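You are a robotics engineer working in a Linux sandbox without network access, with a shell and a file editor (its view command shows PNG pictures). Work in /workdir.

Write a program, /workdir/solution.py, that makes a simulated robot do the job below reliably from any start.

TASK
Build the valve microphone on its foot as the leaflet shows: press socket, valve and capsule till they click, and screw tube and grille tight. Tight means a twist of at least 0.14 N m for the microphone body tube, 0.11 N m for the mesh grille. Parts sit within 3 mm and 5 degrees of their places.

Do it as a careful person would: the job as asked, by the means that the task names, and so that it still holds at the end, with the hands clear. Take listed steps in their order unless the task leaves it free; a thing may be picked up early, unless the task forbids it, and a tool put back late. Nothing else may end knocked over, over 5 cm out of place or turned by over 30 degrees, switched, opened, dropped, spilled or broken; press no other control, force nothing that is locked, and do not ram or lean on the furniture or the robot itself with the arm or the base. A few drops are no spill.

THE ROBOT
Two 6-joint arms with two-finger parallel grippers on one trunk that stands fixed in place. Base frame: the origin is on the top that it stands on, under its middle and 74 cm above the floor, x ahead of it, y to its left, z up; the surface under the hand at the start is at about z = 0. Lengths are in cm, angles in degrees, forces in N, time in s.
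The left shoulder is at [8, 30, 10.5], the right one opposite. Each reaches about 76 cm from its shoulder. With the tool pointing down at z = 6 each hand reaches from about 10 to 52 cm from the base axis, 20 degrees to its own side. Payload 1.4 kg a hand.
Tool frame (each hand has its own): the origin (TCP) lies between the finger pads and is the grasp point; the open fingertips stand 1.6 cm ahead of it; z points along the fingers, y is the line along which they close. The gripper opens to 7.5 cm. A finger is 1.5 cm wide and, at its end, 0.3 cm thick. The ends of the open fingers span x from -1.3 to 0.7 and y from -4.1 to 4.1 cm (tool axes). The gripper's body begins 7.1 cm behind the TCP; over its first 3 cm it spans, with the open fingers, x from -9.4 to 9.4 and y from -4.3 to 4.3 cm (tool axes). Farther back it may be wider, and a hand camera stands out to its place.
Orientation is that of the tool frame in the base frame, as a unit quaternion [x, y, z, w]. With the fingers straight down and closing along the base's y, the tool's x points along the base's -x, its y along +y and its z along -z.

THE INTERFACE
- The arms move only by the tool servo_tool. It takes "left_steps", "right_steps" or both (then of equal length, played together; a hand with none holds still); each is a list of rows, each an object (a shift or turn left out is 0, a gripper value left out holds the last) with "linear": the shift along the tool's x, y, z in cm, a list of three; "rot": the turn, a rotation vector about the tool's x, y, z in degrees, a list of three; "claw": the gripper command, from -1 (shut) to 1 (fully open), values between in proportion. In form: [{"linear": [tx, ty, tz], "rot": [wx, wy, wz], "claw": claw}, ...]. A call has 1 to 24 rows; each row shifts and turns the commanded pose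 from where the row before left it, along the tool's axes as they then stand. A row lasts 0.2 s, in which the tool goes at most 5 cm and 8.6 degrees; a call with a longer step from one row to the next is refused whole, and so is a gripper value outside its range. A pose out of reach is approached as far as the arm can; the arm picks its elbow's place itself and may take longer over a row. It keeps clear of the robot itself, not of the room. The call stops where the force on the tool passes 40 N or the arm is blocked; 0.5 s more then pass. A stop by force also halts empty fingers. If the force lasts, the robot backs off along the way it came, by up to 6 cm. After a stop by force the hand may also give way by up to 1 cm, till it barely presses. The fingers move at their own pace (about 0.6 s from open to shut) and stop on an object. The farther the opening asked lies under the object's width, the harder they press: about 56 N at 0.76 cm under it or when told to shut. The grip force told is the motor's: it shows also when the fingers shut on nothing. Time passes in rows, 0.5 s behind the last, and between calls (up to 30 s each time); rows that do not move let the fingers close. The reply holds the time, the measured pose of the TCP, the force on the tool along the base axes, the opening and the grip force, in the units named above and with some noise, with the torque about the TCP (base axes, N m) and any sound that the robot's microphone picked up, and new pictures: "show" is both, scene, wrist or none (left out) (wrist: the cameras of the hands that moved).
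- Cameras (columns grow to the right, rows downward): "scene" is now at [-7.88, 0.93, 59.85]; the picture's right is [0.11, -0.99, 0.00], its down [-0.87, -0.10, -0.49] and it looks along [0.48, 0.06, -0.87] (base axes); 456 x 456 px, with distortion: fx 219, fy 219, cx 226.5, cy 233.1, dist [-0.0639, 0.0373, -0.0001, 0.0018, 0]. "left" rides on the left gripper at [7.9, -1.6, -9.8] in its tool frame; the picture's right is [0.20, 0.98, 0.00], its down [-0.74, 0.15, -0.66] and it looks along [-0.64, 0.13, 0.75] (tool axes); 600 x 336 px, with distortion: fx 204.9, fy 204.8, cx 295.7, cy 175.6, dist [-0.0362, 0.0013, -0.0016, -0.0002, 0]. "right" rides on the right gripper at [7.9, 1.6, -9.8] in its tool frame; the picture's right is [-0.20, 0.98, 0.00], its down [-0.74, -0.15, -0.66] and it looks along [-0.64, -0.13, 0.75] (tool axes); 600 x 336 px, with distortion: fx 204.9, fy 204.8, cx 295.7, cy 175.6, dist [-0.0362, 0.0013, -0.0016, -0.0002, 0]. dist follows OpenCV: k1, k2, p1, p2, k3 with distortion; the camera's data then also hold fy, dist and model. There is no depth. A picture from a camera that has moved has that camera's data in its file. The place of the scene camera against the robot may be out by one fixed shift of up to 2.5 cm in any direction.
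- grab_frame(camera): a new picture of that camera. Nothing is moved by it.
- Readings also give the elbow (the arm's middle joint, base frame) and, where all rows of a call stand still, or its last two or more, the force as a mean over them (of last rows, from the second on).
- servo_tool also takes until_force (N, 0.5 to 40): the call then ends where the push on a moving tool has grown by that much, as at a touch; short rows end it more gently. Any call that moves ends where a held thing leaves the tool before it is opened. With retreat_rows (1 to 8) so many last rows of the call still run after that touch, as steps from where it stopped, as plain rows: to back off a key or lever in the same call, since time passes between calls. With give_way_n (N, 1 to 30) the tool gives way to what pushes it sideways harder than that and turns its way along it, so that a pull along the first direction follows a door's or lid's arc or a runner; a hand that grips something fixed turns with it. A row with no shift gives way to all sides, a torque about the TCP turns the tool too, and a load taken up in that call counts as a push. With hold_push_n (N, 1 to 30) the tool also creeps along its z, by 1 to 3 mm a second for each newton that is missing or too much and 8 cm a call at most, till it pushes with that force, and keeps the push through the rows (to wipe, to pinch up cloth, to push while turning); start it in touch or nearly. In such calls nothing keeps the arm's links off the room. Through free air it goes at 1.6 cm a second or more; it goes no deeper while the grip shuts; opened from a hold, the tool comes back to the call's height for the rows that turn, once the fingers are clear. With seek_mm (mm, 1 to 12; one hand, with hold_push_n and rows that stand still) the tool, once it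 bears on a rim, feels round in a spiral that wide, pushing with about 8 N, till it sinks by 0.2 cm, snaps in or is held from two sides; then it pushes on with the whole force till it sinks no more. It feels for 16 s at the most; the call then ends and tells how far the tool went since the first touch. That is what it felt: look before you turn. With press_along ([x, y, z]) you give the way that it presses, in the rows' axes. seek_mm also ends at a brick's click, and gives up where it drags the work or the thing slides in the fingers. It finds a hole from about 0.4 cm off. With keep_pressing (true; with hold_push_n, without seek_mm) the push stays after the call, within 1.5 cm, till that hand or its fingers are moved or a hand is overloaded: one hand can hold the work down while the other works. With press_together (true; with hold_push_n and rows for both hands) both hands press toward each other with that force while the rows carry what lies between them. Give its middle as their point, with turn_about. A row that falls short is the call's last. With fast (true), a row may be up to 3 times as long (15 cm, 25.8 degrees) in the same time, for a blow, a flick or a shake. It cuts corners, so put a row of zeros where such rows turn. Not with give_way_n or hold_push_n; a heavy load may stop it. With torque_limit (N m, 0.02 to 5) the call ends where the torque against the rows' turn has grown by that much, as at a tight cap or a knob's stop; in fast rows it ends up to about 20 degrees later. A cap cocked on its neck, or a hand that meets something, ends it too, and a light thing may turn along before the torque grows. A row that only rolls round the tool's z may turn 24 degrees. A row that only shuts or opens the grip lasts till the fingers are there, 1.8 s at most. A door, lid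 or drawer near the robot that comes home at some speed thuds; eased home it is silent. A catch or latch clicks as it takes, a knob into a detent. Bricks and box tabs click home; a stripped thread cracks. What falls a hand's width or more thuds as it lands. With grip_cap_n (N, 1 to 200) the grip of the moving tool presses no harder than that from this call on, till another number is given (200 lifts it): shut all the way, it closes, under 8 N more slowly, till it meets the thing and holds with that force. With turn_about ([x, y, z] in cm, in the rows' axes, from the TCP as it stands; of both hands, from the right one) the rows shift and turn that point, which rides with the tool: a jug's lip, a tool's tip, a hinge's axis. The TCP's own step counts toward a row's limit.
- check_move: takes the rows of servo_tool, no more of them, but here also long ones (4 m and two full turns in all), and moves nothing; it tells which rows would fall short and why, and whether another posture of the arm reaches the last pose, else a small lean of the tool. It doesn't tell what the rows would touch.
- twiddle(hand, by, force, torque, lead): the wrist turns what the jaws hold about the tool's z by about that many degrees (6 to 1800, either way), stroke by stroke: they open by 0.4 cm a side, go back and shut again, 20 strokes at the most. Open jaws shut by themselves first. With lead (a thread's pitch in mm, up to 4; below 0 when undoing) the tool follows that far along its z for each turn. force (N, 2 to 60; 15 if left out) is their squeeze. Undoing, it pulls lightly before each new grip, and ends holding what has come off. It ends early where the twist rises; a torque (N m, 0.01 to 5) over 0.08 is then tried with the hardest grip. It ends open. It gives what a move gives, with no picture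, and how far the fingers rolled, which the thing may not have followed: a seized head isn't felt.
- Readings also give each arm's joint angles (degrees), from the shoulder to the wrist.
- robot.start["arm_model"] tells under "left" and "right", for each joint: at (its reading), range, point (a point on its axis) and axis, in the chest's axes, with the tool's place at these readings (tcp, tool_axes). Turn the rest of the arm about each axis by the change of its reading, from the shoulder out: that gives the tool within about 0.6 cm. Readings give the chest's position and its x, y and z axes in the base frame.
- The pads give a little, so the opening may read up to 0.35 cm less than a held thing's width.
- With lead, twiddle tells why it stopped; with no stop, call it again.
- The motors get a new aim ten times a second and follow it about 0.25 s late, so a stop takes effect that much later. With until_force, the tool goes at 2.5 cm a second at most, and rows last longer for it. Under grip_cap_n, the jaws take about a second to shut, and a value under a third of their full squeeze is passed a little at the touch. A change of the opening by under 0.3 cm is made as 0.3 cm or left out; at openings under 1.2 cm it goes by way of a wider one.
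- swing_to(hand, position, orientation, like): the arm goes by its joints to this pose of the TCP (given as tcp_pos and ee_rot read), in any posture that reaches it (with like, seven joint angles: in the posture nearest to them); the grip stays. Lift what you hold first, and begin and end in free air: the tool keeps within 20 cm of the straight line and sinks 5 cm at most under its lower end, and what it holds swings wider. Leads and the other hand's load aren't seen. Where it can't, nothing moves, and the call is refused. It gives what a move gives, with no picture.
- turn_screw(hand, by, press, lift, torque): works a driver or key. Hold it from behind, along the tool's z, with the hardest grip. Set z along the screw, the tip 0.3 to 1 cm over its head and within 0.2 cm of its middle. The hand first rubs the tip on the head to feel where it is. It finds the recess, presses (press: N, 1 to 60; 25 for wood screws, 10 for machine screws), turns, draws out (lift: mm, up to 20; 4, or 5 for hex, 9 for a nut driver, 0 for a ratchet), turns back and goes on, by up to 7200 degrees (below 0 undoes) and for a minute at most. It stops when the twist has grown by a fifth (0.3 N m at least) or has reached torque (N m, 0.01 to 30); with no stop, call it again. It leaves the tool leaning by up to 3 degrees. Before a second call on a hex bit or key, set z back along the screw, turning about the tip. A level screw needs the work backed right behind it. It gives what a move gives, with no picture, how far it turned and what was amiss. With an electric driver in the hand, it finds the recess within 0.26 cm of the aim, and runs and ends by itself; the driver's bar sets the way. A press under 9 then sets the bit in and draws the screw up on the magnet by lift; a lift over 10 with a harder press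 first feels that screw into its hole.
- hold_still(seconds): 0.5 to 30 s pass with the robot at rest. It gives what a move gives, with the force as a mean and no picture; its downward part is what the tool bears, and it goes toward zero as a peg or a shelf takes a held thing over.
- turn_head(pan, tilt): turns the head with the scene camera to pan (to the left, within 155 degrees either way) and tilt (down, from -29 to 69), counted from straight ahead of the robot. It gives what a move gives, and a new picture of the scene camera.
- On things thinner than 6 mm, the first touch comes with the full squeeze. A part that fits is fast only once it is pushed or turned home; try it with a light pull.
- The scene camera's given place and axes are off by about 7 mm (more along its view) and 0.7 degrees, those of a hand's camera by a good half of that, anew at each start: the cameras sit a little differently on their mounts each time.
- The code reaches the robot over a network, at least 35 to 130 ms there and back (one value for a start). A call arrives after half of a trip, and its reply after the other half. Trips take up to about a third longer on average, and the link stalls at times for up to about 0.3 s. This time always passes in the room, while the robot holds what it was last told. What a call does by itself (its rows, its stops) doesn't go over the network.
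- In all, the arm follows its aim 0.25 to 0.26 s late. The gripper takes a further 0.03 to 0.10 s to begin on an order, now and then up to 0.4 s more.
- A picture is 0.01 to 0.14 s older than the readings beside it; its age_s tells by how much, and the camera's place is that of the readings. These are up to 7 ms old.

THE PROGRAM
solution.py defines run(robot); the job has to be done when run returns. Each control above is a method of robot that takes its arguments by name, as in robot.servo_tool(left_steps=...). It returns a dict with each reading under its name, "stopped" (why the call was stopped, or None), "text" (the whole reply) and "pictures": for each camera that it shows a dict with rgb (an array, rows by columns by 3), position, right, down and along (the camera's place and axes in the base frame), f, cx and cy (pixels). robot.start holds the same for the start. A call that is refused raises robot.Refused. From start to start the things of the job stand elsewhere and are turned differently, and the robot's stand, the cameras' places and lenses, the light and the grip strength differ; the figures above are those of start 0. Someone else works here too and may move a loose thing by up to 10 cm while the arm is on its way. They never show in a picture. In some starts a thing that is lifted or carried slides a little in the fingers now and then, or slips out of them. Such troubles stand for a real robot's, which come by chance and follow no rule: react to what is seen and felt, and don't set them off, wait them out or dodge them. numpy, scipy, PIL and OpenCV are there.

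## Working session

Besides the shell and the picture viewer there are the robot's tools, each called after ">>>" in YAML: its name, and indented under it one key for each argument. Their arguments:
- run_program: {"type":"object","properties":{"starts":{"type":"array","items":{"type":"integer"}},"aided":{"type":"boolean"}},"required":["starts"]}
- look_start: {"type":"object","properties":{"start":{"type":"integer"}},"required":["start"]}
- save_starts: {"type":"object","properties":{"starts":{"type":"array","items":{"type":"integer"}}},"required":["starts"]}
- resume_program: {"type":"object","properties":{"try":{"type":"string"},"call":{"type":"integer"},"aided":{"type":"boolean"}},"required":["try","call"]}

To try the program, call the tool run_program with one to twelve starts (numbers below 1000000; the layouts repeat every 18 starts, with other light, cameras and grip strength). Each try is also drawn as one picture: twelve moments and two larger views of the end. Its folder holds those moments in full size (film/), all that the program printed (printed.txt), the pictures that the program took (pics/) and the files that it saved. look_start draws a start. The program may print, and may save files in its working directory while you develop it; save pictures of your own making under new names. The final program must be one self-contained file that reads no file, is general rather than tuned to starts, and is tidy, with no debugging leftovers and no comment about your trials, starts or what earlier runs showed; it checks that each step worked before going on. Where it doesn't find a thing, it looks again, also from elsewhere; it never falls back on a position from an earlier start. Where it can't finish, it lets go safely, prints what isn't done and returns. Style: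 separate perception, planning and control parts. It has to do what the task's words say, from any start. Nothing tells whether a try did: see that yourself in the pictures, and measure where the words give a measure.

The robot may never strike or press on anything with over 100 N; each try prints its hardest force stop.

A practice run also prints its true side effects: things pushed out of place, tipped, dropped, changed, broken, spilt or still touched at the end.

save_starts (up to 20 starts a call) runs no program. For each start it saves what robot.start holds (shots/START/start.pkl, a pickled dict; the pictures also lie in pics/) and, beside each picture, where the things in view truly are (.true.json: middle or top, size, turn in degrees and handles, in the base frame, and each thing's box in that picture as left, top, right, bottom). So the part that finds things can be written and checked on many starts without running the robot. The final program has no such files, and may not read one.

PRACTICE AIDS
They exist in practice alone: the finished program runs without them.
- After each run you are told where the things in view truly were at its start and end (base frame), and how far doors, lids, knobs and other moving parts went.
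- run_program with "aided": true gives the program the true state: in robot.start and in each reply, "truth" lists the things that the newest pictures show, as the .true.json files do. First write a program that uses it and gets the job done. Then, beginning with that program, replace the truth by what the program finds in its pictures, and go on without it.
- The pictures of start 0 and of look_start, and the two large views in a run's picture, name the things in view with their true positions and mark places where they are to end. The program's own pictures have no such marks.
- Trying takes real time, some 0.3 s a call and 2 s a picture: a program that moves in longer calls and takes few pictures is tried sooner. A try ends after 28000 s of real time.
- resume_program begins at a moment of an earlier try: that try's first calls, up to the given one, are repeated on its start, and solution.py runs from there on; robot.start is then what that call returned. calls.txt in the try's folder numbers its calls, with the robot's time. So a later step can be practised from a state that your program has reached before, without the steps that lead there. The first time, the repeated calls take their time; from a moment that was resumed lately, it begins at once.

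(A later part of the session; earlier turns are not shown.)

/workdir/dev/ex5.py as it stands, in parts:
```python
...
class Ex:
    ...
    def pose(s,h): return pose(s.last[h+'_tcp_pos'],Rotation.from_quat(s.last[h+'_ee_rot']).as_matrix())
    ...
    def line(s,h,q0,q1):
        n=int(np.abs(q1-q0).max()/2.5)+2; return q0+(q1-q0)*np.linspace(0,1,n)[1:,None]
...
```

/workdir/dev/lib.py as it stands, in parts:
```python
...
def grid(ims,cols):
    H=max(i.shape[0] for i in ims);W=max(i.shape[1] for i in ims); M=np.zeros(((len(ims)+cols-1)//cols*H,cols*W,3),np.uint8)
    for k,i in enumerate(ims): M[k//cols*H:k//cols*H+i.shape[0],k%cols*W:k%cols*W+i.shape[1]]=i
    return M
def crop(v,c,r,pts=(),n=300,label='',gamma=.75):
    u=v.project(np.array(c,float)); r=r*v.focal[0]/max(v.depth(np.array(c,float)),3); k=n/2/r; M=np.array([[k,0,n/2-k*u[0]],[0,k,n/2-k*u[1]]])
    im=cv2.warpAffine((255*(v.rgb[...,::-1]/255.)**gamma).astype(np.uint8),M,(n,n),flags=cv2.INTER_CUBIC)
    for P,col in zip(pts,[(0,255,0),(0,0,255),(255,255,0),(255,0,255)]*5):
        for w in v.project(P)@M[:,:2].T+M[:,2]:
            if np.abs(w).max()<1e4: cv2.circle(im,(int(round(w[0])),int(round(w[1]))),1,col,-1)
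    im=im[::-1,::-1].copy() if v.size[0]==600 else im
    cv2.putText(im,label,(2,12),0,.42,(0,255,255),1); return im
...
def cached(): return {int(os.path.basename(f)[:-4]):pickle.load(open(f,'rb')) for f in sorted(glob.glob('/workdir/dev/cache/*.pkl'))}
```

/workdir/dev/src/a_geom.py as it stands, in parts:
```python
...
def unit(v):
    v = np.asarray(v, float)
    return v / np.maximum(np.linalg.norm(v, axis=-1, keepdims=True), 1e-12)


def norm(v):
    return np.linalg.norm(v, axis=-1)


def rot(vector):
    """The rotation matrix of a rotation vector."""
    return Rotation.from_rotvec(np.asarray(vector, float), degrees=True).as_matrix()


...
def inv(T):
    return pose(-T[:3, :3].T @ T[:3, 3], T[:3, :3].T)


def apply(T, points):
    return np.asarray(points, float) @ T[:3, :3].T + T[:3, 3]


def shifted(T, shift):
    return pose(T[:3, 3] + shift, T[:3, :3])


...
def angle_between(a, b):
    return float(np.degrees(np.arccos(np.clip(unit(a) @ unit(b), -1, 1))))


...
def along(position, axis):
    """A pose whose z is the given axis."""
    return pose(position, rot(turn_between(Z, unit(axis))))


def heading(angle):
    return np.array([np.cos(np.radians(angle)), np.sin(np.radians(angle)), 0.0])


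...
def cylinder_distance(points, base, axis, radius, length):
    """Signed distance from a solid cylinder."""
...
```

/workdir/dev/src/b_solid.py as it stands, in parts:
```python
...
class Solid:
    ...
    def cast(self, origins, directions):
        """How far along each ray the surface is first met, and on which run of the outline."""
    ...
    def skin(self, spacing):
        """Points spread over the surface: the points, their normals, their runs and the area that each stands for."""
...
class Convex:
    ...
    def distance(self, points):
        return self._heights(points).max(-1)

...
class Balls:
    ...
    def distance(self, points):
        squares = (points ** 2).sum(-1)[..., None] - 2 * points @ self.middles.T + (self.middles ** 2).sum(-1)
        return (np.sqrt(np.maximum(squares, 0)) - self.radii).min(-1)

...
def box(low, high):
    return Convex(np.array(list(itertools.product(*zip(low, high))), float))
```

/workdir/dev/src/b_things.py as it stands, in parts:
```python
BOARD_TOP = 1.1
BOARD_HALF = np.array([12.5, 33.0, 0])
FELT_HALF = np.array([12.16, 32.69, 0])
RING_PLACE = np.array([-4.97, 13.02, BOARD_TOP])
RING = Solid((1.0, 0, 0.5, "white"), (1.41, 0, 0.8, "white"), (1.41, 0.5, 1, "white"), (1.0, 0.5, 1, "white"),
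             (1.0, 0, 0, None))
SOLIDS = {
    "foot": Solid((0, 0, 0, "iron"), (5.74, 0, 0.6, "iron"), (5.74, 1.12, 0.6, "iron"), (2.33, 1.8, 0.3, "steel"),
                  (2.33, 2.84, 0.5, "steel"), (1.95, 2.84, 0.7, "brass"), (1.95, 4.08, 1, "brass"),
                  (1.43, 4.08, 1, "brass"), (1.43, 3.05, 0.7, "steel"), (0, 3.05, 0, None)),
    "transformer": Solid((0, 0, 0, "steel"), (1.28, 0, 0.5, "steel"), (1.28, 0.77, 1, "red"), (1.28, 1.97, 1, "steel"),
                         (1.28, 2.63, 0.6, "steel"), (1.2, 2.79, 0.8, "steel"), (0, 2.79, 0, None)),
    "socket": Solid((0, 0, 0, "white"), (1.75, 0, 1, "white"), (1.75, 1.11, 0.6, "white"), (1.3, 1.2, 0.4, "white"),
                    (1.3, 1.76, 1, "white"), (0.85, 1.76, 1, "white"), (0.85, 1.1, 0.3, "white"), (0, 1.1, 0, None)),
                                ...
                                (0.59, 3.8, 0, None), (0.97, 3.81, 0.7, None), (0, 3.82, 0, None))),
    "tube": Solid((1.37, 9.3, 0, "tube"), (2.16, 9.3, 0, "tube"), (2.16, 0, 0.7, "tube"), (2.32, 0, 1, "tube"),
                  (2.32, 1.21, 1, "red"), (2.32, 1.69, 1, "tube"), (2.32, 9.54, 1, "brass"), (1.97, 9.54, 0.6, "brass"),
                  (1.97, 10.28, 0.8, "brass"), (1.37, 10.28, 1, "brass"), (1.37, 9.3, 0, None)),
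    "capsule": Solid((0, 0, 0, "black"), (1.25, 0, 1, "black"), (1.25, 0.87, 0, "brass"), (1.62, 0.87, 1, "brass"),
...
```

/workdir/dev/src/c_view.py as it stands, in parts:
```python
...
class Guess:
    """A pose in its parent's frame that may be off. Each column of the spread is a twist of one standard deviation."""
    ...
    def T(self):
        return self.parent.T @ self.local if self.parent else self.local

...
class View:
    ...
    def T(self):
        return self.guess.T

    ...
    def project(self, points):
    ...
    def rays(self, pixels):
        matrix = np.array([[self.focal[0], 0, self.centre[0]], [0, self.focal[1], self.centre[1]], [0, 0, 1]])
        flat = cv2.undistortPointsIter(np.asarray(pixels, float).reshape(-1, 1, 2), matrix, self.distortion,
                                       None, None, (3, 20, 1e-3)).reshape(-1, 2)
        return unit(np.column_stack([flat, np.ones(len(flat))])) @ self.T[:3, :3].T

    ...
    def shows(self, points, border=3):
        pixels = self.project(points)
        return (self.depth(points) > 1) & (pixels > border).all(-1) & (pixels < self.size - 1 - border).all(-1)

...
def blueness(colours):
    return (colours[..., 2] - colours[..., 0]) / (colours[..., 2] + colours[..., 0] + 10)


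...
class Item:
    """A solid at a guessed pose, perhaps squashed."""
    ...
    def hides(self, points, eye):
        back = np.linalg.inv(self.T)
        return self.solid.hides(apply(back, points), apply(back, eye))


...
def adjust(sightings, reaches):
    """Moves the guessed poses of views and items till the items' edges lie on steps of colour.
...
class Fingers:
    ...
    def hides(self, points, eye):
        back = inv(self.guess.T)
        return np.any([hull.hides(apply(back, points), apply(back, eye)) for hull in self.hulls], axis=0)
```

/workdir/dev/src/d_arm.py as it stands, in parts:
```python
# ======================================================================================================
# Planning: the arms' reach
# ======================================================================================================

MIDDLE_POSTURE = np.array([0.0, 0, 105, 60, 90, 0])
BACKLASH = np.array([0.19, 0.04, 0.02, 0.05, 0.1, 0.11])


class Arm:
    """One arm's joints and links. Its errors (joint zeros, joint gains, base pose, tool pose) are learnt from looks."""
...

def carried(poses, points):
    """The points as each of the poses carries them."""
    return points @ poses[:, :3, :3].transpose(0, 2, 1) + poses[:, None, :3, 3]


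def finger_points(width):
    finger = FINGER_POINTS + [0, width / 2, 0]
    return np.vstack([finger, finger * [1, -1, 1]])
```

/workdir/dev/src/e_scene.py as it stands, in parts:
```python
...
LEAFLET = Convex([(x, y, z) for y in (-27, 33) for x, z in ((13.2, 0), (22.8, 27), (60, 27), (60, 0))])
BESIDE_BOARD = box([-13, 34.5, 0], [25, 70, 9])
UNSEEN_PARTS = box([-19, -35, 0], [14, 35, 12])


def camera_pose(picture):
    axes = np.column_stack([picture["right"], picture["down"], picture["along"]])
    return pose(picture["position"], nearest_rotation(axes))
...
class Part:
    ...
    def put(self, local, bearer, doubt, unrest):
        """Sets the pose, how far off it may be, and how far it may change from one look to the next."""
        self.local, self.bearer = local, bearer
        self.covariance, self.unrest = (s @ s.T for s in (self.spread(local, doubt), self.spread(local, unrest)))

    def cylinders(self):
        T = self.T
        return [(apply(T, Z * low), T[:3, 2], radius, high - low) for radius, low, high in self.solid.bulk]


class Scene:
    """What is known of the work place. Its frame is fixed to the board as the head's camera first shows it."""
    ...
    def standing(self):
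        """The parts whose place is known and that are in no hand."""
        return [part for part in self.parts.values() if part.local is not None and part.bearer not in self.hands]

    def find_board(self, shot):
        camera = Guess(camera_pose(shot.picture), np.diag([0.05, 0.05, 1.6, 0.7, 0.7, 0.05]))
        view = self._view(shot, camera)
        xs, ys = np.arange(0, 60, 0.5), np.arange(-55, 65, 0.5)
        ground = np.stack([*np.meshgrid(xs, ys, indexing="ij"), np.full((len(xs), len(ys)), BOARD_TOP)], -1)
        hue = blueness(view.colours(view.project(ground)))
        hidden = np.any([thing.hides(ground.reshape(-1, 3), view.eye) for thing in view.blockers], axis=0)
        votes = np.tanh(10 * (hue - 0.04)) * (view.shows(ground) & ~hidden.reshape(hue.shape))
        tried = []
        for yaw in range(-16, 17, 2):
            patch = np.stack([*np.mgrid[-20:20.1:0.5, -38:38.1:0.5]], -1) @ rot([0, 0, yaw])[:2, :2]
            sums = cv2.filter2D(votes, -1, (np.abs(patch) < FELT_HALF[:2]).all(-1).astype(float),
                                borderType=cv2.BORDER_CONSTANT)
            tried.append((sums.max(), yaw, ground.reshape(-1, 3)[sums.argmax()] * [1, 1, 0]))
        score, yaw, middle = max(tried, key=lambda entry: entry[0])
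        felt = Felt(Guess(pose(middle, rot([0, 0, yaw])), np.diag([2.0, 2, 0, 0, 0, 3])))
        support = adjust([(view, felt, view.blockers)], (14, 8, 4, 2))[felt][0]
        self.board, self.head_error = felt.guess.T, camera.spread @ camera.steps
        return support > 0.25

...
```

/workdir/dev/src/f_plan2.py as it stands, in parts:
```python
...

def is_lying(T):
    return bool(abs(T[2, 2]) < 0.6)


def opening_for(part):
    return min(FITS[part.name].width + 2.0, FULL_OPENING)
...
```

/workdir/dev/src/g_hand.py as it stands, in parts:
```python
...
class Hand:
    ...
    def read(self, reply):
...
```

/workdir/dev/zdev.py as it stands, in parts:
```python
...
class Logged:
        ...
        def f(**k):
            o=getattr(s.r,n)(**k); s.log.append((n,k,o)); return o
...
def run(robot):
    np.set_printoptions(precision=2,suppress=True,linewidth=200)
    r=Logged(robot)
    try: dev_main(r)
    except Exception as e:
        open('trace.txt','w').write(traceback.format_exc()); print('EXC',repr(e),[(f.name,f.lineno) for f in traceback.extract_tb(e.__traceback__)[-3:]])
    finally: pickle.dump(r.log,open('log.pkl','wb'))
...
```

```bash
cd /workdir/dev; export OMP_NUM_THREADS=1; python - <<'E'
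import subprocess
tab=subprocess.run(['python','c3.py'],capture_output=True,text=True).stdout
tab=tab.replace(', (1, 39, 1, -8, 23, 3, 31)]',', (3, 42, 2, 10, 16, 3, 31)]').replace('(91, 46','(89, 46').replace('[(95, -44, -6, 0, 6, 1, 16), (5, -30, -6, -35, 14, 3, 35)]','[(90, -44, -6, 0, 7, 2, 17), (10, -34, -6, -35, 12, 3, 30)]')
s=open('src/b_things.py').read()
a=s.index('"transformer": Solid'); b=s.index('"socket": Solid')
s=s[:a]+s[a:b].replace('"steel"','"can"')+s[b:]
s=s.replace('''(1.37, 9.3, 0, "tube"), (2.16, 9.3, 0, "tube"), (2.16, 0, 0.7, "tube"), (2.32, 0, 1, "tube"),
                  (2.32, 1.21, 1, "red"), (2.32, 1.69, 1, "tube"), (2.32, 9.54, 1, "brass"), (1.97, 9.54, 0.6, "brass"),
                  (1.97, 10.28, 0.8, "brass"), (1.37, 10.28, 1, "brass"), (1.37, 9.3, 0, None)),''','''(1.37, 9.3, 0, None), (2.18, 9.3, 0, None), (2.18, 0, 0.7, "satin"), (2.35, 0, 1, "satin"),
                  (2.35, 1.21, 1, "band"), (2.35, 1.69, 1, "satin"), (2.35, 9.54, 1, "brass"), (1.97, 9.54, 0.6, "brass"),
                  (1.97, 10.28, 0.8, "brass"), (1.37, 10.28, 1, "brass"), (1.37, 9.3, 0, None)),''')
open('src/b_things.py','w').write(s)
open('src/c_view2.py','w').write('''# ======================================================================================================
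# Perception: telling the parts from the ground by colour
# ======================================================================================================

FELT_COLOUR = np.array([65, 78, 106])

# Each paint is a mix of shades, in a picture balanced on the felt. A shade holds its share, its three tones and their
# standard deviations, all in hundredths.
'''+tab+'''

def tones_of(colours):
    """How warm, how green and how light the colours are."""
    red, green, blue = np.moveaxis(np.log((colours + 10) / 90), -1, 0)
    return np.array([red - blue, green - (red + blue) / 2, (red + green + blue) / 3], np.float32)


def likelihood(paint, tones):
    total = 0
    for shade in np.array(PAINTS[paint], np.float32) / 100:
        squares = sum(((tone - mean) / sigma) ** 2 for tone, mean, sigma in zip(tones, shade[1:4], shade[4:]))
        total = total + shade[0] / shade[4:].prod() * np.exp(-0.5 * np.minimum(squares, 60))
    return total


class Canvas:
    """What each pixel of a view would show without the part that is looked for: felt, wood or something unknown."""

    def __init__(self, view, scene):
        self.view = view
        self.pixels = np.stack(np.meshgrid(np.arange(0, view.size[0], 2.0), np.arange(0, view.size[1], 2.0)), -1)
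        shape, back = self.pixels.shape[:2], inv(scene.board)
        self.rays = view.rays(self.pixels)
        reach = np.minimum((BOARD_TOP - view.eye[2]) / np.minimum(self.rays[:, 2], -1e-3), 150)
        ground = view.eye + self.rays * reach[:, None]
        robot = np.any([blocker.hides(ground, view.eye) for blocker in view.blockers], axis=0)
        on_board = apply(back, ground)
        plain = ~np.any([thing.hides(on_board, apply(back, view.eye)) for thing in CLUTTER], axis=0)
        plain &= scene.on_table(ground) & (reach < 150)
        beyond = (np.abs(on_board) - FELT_HALF)[:, :2].max(1)
        self.felt, self.wood = (plain & (beyond < 0.4)).reshape(shape), (plain & (beyond > -0.4)).reshape(shape)
        self.depth = np.where(ndimage.binary_dilation(robot.reshape(shape)), 0, 1e3)
        colours = view.smooth[::2, ::2][self.felt & ~self.wood & (self.depth > 0)]
        colours = colours[blueness(colours) > 0.05]
        self.gain = FELT_COLOUR / (np.median(colours, axis=0) if len(colours) > 100 else FELT_COLOUR)

    def add(self, item):
        """Puts in a thing whose place is known."""
        back, solid, eye = np.linalg.inv(item.T), item.solid, self.view.eye
        near = np.flatnonzero(norm(np.cross(self.rays, item.middle - eye)) < np.hypot(solid.radius, solid.length / 2))
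        depth = np.full(len(self.rays), np.inf)
        depth[near] = solid.cast(np.tile(apply(back, eye), (len(near), 1)), self.rays[near] @ back[:3, :3].T)[0]
        depth = depth.reshape(self.depth.shape)
        free = ~ndimage.binary_dilation(depth < np.inf)
        self.depth, self.felt, self.wood = np.minimum(self.depth, depth), self.felt & free, self.wood & free

    def evidence(self, points, paints):
        """Whether each point is in sight, and how much better one of the paints explains its colour than the ground."""
        view = self.view
        pixels = view.project(points)
        seen = (view.depth(points) > 1) & ((pixels > 1) & (pixels < view.size - 3)).all(-1)
        column, row = np.rint(pixels[seen] / 2).astype(int).T
        front = norm(points[seen] - view.eye) < self.depth[row, column]
        seen[seen], row, column = front, row[front], column[front]
        tones = tones_of(view.smooth[tuple(np.rint(pixels[seen]).astype(int).T[::-1])] * self.gain)
        anything, felt, wood = likelihood("any", tones), self.felt[row, column], self.wood[row, column]
        ground = np.where(felt | wood, felt * likelihood("felt", tones) + wood * likelihood("wood", tones), anything)
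        own = sum(likelihood(paint, tones) for paint in paints) / len(paints)
        odds = np.zeros(seen.shape)
        odds[seen] = np.log((own + 0.1 * anything) / (ground + 0.1 * anything)).clip(-3, np.where(felt | wood, 3, 0.5))
        return seen, odds

    def weigh(self, solid, poses, spacing):
        """For each pose: the evidence for the solid summed over its face, the part of that in sight, and all of it."""
        points, normals, runs, areas = solid.skin(spacing)
        placed = carried(poses, points)
        facing = np.maximum((unit(self.view.eye - placed) * (normals @ poses[:, :3, :3].transpose(0, 2, 1))).sum(-1), 0)
        sums = np.zeros((3, len(poses)))
        for paint in set(solid.paints) - {None}:
            which, point = np.nonzero((facing > 0.15) & np.array([own == paint for own in solid.paints])[runs])
            seen, odds = self.evidence(placed[which, point], [paint])
            weights = facing[which, point] * areas[point]
            sums += [np.bincount(which, weights * values, len(poses)) for values in (odds, seen, 1)]
        return sums * np.minimum(30 / norm(poses[:, :3, 3] - self.view.eye), 1.5) ** 2
''')
s=open('src/d_arm.py').read(); a=s.index('def carried'); b=s.index('def finger_points'); fn=s[a:b]
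open('src/d_arm.py','w').write(s[:a]+s[b:])
s=open('src/a_geom.py').read().replace('def shifted',fn+'def shifted'); open('src/a_geom.py','w').write(s)
E
python - <<'E'
from lib import *
C=cached(); ims=[]
for n in (0,32):
    c=C[n]; v=c['views'][-1]; B=c['board']
    xs,ys=np.meshgrid(np.arange(70,-20,-.15),np.arange(85,-75,-.15),indexing='ij'); P=np.stack([xs,ys,0*xs],-1)
    im=v.colours(v.project(P))[...,::-1].astype(np.uint8).copy()
    for x in range(-20,70,10): cv2.line(im,(0,int((70-x)/.15)),(2000,int((70-x)/.15)),(0,255,0) if x==0 else (0,120,0))
    for y in range(-70,85,10): cv2.line(im,(int((85-y)/.15),0),(int((85-y)/.15),2000),(0,255,0) if y==0 else (0,120,0))
    print(B[:3,3],c['origin']); ims.append(im)
v=C[0]['views'][6]; B=C[0]['board']
cv2.imwrite('/tmp/a.png',grid(ims,1))
E
```

```text
[32.15 12.64  0.  ] [ 1.1  -0.32  0.  ]
[32.74  2.78  0.  ] [ 1.78 -0.1   0.  ]
```

View /tmp/a.png

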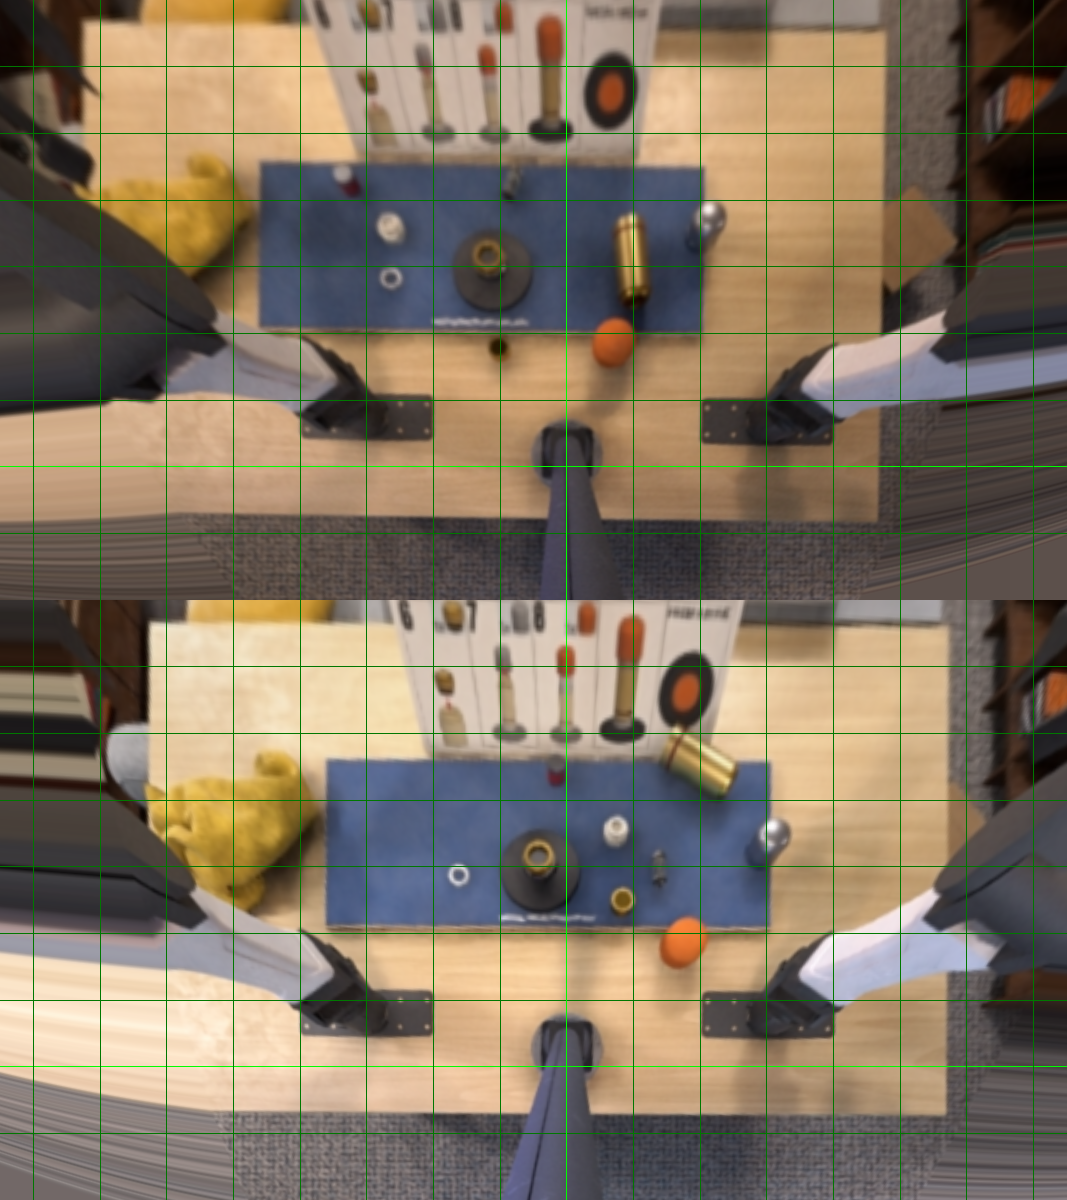

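```bash
cd /workdir/dev; export OMP_NUM_THREADS=1; python - <<'E'
s=open('src/e_scene.py').read()
s=s.replace('''UNSEEN_PARTS = box([-19, -35, 0], [14, 35, 12])
''','''UNSEEN_PARTS = box([-19, -35, 0], [14, 35, 12])
LETTERING = box([-12.2, -8.5, 0], [-10.2, 8.5, 1.2])
CLUTTER = [LEAFLET, BESIDE_BOARD, LETTERING]
TABLE_HALF = np.array([31.0, 57.0])
''')
s=s.replace('''    def find_board(self, shot):''','''    def on_table(self, points):
        """Whether the points lie over the table, in front of the robot's own feet."""
        x, y = np.moveaxis((points - self.origin)[..., :2], -1, 0)
        inside = (np.abs(apply(inv(self.board), points)[..., :2]) < TABLE_HALF).all(-1)
        return inside & (x > np.where((np.abs(y) < 7) | (np.abs(y) > 18), 6.5 + 5 * (np.abs(y) > 18), 0))

    def ground(self, points):
        return BOARD_TOP * (np.abs(apply(inv(self.board), points))[..., :2] < BOARD_HALF[:2]).all(-1)

    def find_board(self, shot):''')
open('src/e_scene.py','w').write(s)
open('src/e_scene2.py','w').write('''# ======================================================================================================
# Perception: searching for a part
# ======================================================================================================

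Find = collections.namedtuple("Find", "score colour edges T doubt")
TILTS = np.array([along(0 * Z, axis) for axis in [Z, -Z] + [heading(angle) for angle in range(0, 360, 15)]])


def is_lying(T):
    return bool(abs(T[2, 2]) < 0.6)


class Search:
    """Looks for one part in some canvases: first by colour over many poses, then by the edges of the best few."""

    def __init__(self, scene, part, canvases):
        self.scene, self.part, self.solid, self.canvases = scene, part, part.solid, canvases
        self.others = [Item(other.solid, Guess(other.T)) for other in scene.standing() if other is not part]
        self.others.append(Item(RING, Guess(scene.board @ pose(RING_PLACE))))
        self.half = Z * self.solid.length / 2
        self.rng = np.random.default_rng(0)

    def settled(self, poses, middles):
        """The poses with their middles over these places, let down till they rest on the board or the table."""
        rim = np.array([heading(angle) for angle in range(0, 360, 15)])
        hull = np.vstack([Z * height + rim * radius for radius, low, high in self.solid.bulk for height in (low, high)]
                         + [0 * Z])
        poses = poses.copy()
        poses[:, :3, 3] = middles - poses[:, :3, :3] @ self.half
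        points = carried(poses, hull)
        poses[:, 2, 3] += (self.scene.ground(points) - points[..., 2]).max(1)
        return poses

    def weigh(self, poses, fineness):
        spacing = np.sqrt(self.solid.radius * self.solid.length) / fineness
        return sum(canvas.weigh(self.solid, poses, spacing) for canvas in self.canvases)

    def _spots(self, around, within):
        """Places whose colour in the canvases speaks most for the part."""
        step = min(self.solid.radius / 2.5, 1.2)
        spots = around * [1, 1, 0] + np.mgrid[-within:within:step, -within:within:step, :1].reshape(3, -1).T
        spots = spots[self.scene.on_table(spots) & (norm((spots - around)[:, :2]) < within)]
        on_board = apply(inv(self.scene.board), spots) + Z
        spots = spots[(LEAFLET.distance(on_board) > 0) & (BESIDE_BOARD.distance(on_board) > -3)]
        votes = []
        for height in (min(self.solid.radius, self.half[2]), self.half[2]):
            points = spots + Z * (self.scene.ground(spots) + height)[:, None]
            votes.append(sum(canvas.evidence(points, set(self.solid.paints) - {None})[1]
                             * np.minimum(30 / norm(points - canvas.view.eye), 1.5) for canvas in self.canvases))
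        return spots[np.argsort(-np.max(votes, axis=0))[:120]]

    def _resting(self, spots):
        """The ways in which the part may rest at these places: standing, lying, or leaning over the board's edge."""
        tilts = TILTS[:1] if self.part.name == "foot" else TILTS
        poses, middles = [np.tile(tilts, (len(spots), 1, 1))], [np.repeat(spots, len(tilts), 0)]
        on_board = apply(inv(self.scene.board), spots)
        for axis, lean in itertools.product((0, 1), (10, 20)):
            near = np.abs(np.abs(on_board[:, axis]) - BOARD_HALF[axis]) < self.solid.radius
            outward = np.sign(on_board[near, axis, None]) * self.scene.board[:3, axis]
            poses.append(np.reshape([along(0 * Z, Z + way * np.tan(np.radians(lean))) for way in outward], (-1, 4, 4)))
            middles.append(spots[near])
        return self.settled(np.concatenate(poses), np.concatenate(middles))

    def _distinct(self, poses, scores, count):
        middles, kept = carried(poses, self.half[None])[:, 0], []
        for _ in range(count):
            best = np.argmax(scores)
            if scores[best] > -np.inf:
                kept.append(poses[best])
            alike = (norm(middles - middles[best]) < 0.8 * self.solid.radius) & (poses[:, :3, 2] @ poses[best, :3, 2] > 0.8)
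            scores = np.where(alike, -np.inf, scores)
        return kept

    def _polished(self, T):
        """The best of some resting poses close to this one."""
        for spread in (1.0, 0.4):
            shifts, turns = self.rng.normal(size=(2, 30, 3)) * spread * (np.arange(30)[:, None] > 0)
            poses = np.array([pose(rotation=rot(turn * Z * 7 * is_lying(T))) @ T for turn in turns])
            poses = self.settled(poses, apply(T, self.half) + shifts * min(self.solid.radius / 4, 0.6))
            T = poses[self.weigh(poses, 3)[0].argmax()]
        return T

    def doubt(self, T):
        """How far a resting pose may be off, along and about the scene's axes."""
        rim = apply(T, self.half) + (self.solid.radius + 0.3) * np.array([X, Y, -X, -Y])
        flat = np.ptp(self.scene.ground(np.vstack([rim, apply(T, [0 * Z, 2 * self.half])]))) == 0
        tilt = 0.4 if flat else 6
        return np.array([0.4, 0.4, 0.04 if flat else 0.3, tilt, tilt, 8 * is_lying(T)])

    def fit(self, T, doubt):
        item = Item(self.solid, Guess(T, self.part.spread(T, doubt)))
        views = [canvas.view for canvas in self.canvases if canvas.view.shows(item.middle, -20)]
        edges = adjust([(view, item, view.blockers + self.others) for view in views], (4, 2, 2))[item][0] if views else 0
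        evidence, seen, _ = self.weigh(item.T[None], 6)[:, 0]
        face = 2 * self.solid.radius * self.solid.length
        colour = evidence / (seen + 0.1 * face)
        unusual = 0.25 * (T[2, 2] < -0.6) + 0.1 * (is_lying(T) and self.part.name not in ("tube", "valve"))
        score = (evidence / face + 5 * (edges - 0.25) * seen / face) * (1 - unusual) - 0.03 * np.sum(item.guess.steps ** 2)
        return Find(score, colour, edges, item.T, doubt)

    def run(self, around, within):
        """The fits within so much of a place, best first."""
        spots = self._spots(around, within)
        if not len(spots):
            return []
        poses = self._resting(spots)
        middles = carried(poses, self.half[None])[:, 0]
        free = np.min([np.full(len(poses), 9)] + [cylinder_distance(middles, *cylinder) for other in self.scene.standing()
                      if other is not self.part for cylinder in other.cylinders()], axis=0) > 0.4
        poses = [self._polished(T) for T in self._distinct(poses, np.where(free, self.weigh(poses, 1.6)[0], -np.inf), 10)]
        if not poses:
            return []
        poses = self._distinct(np.array(poses), self.weigh(np.array(poses), 4)[0], 5)
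        return sorted((self.fit(T, self.doubt(T)) for T in poses), key=lambda find: -find.score)
''')
s=open('src/f_plan2.py').read().replace('''def is_lying(T):
    return bool(abs(T[2, 2]) < 0.6)


''',''); open('src/f_plan2.py','w').write(s)
E
cat > c4.py <<'E'
from lib import *
C=cached(); sel=[int(a) for a in sys.argv[1].split(',')] if ',' in sys.argv[1] else sorted(C)[int(sys.argv[1])::2]
for n in sel:
    c=C[n]; sc=Scene([]); sc.board,sc.origin=c['board'],c['origin']; t0=time.time()
    cv=[Canvas(v,sc) for v in c['views']]
    for k in cv: k.add(Item(RING,Guess(sc.board@pose(RING_PLACE))))
    t1=time.time(); out=[]
    for name in ('foot','tube','foam','grille','socket','capsule','transformer','valve'):
        p=sc.parts[name]; F=Search(sc,p,cv).run(sc.board[:3,3],50); f=F[0]; p.put(f.T,None,f.doubt/3,f.doubt/5)
        for k in cv: k.add(Item(p.solid,Guess(f.T)))
        T=c['poses'][name]; e=norm(p.middle-apply(T,Z*p.solid.length/2)); a=angle_between(T[:3,2],f.T[:3,2])
        far=[g for g in F if norm(apply(g.T,Z*p.solid.length/2)-p.middle)>2.5]
        out.append('%s%s %.1f/%.1f c%.1f e%.2f'%(name[:3],' !!%.1f,%d'%(e,a) if e>.3 or a>6 else '',f.score,F[1].score if len(F)>1 else 0,f.colour,f.edges)+(' far%.1f'%far[0].score if far and far[0].score>0 else ''))
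    print(n,'%.0f+%.0fs'%(t1-t0,time.time()-t1),'|'.join(out),flush=True)
E
python c4.py 0,1
```

```text
0 1+6s foo 37.1/-3.2 c2.5 e0.56|tub !!0.7,179 17.4/17.0 c2.6 e0.42 far7.9|foa !!1.1,177 9.5/7.8 c2.7 e0.46|gri 7.8/5.5 c1.9 e0.48|soc 40.2/25.2 c2.9 e0.55|cap 16.3/7.7 c2.2 e0.47|tra 20.0/17.0 c2.4 e0.53|val 13.4/10.9 c2.7 e0.40
1 1+7s foo 42.2/-1.4 c2.5 e0.56|tub 16.3/10.2 c2.4 e0.49 far6.6|foa 18.3/11.0 c2.6 e0.79|gri !!0.7,176 9.1/8.6 c2.1 e0.35|soc 46.9/30.1 c2.9 e0.57|cap !!20.9,89 6.3/5.6 c1.3 e0.28 far3.3|tra 15.7/13.4 c2.4 e0.53|val !!9.0,85 -0.2/-0.4 c0.6 e0.11
```

```bash
cd /workdir/dev; export OMP_NUM_THREADS=1; cat > c5.py <<'E'
from lib import *
C=cached(); ims=[]
for arg in sys.argv[1:]:
    n,name=arg.split(':'); c=C[int(n)]; sc=Scene([]); sc.board,sc.origin=c['board'],c['origin']; cv=[Canvas(v,sc) for v in c['views']]
    order=('foot','tube','foam','grille','socket','capsule','transformer','valve')
    for k in cv: k.add(Item(RING,Guess(sc.board@pose(RING_PLACE))))
    for o in order[:order.index(name)]:
        sc.parts[o].put(c['poses'][o],None,np.zeros(6),np.zeros(6))
        for k in cv: k.add(Item(SOLIDS[o],Guess(c['poses'][o])))
    p=sc.parts[name]; S=Search(sc,p,cv); F=S.run(sc.board[:3,3],50); T=c['poses'][name]; m=apply(T,S.half); print(arg,m,T[:3,2],'spot',norm((S._spots(sc.board[:3,3],50)-m)[:,:2]).min())
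    for f in [S.fit(T,S.doubt(T))]+F[:3]: print('   %.1f c%.1f e%.2f'%f[:3],apply(f.T,S.half)-m,f.T[:3,2])
    for k in sorted([k for k in cv if k.view.shows(m,0)],key=lambda k:norm(k.view.eye-m))[:6]:
        w=k.weigh(p.solid,T[None],.3)[:,0]; v=k.view
        ims.append(crop(v,m,max(4,p.solid.length*.8),[Item(p.solid,Guess(F[0].T)).edges(v)[0][::2]],n=190,label='%s %.0f %.1f %.1f %.1f'%(v.name[0],norm(v.eye-m),*w)))
    ims+=[ims[0]*0]*(-len(ims)%6)
cv2.imwrite('/tmp/a.png',grid(ims,6))
E
python c5.py 0:tube 0:foam 1:grille 1:capsule 1:valve
```

```text
0:tube [28.05 -9.05  3.54] [-1.   -0.09 -0.  ] spot 0.18676631938544183
   17.0 c2.7 e0.53 [-0.   -0.01 -0.02] [-1.  -0.1 -0. ]
   17.4 c2.6 e0.42 [ 0.74  0.04 -0.05] [ 1.   0.1 -0. ]
   17.0 c2.7 e0.53 [-0.   -0.02 -0.04] [-1.  -0.1 -0. ]
   12.3 c2.4 e0.28 [-1.3  -0.12 -0.06] [ 1.    0.08 -0.  ]
0:foam [17.09 -6.52  3.33] [-0.21  0.    0.98] spot 0.46218692243234066
   12.7 c2.7 e0.66 [-0. -0.  0.] [-0.21  0.    0.98]
   9.5 c2.7 e0.46 [ 0.24 -0.05 -1.03] [ 0.18  0.03 -0.98]
   7.8 c2.4 e0.30 [-0.01  0.04  0.07] [-0.65  0.76 -0.07]
   7.5 c2.3 e0.28 [-0.05  0.24 -0.28] [-0.03  1.   -0.04]
1:grille [ 38.12 -22.15   3.54] [0. 0. 1.] spot 0.4451393925947942
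   12.3 c1.9 e0.49 [-0.   -0.    0.01] [0.01 0.01 1.  ]
   9.1 c2.1 e0.35 [-0.03  0.01 -0.66] [ 0.01  0.07 -1.  ]
   8.6 c1.8 e0.30 [ 0.02 -0.04  0.05] [ 0.93 -0.35  0.01]
   7.4 c1.7 e0.29 [-0.46  0.15 -0.24] [-0.93  0.36 -0.01]
1:capsule [20.51 12.51  2.17] [0. 0. 1.] spot 0.6704684667825992
   12.8 c0.9 e0.55 [-0.01  0.01 -0.01] [ 0.02 -0.02  1.  ]
   6.2 c1.3 e0.28 [20.28 -4.96  0.53] [ 0.3  -0.95  0.  ]
   5.6 c1.1 e0.26 [20.85 -5.08  0.53] [ 0.85 -0.52 -0.  ]
   4.6 c0.9 e0.26 [20.25 -5.28  0.53] [0.98 0.21 0.  ]
1:valve [40.62  7.55  2.14] [-0.9  -0.43 -0.  ] spot 0.204381715949678
   9.1 c2.3 e0.36 [-0.01 -0.01 -0.02] [-0.9  -0.43 -0.  ]
   10.0 c2.2 e0.37 [ 0.19  0.06 -0.04] [0.89 0.45 0.  ]
   8.9 c2.3 e0.35 [ 0.01 -0.   -0.04] [-0.9  -0.44  0.  ]
   7.1 c1.9 e0.28 [ 0.62  0.   -0.04] [ 1.   -0.03  0.  ]
```

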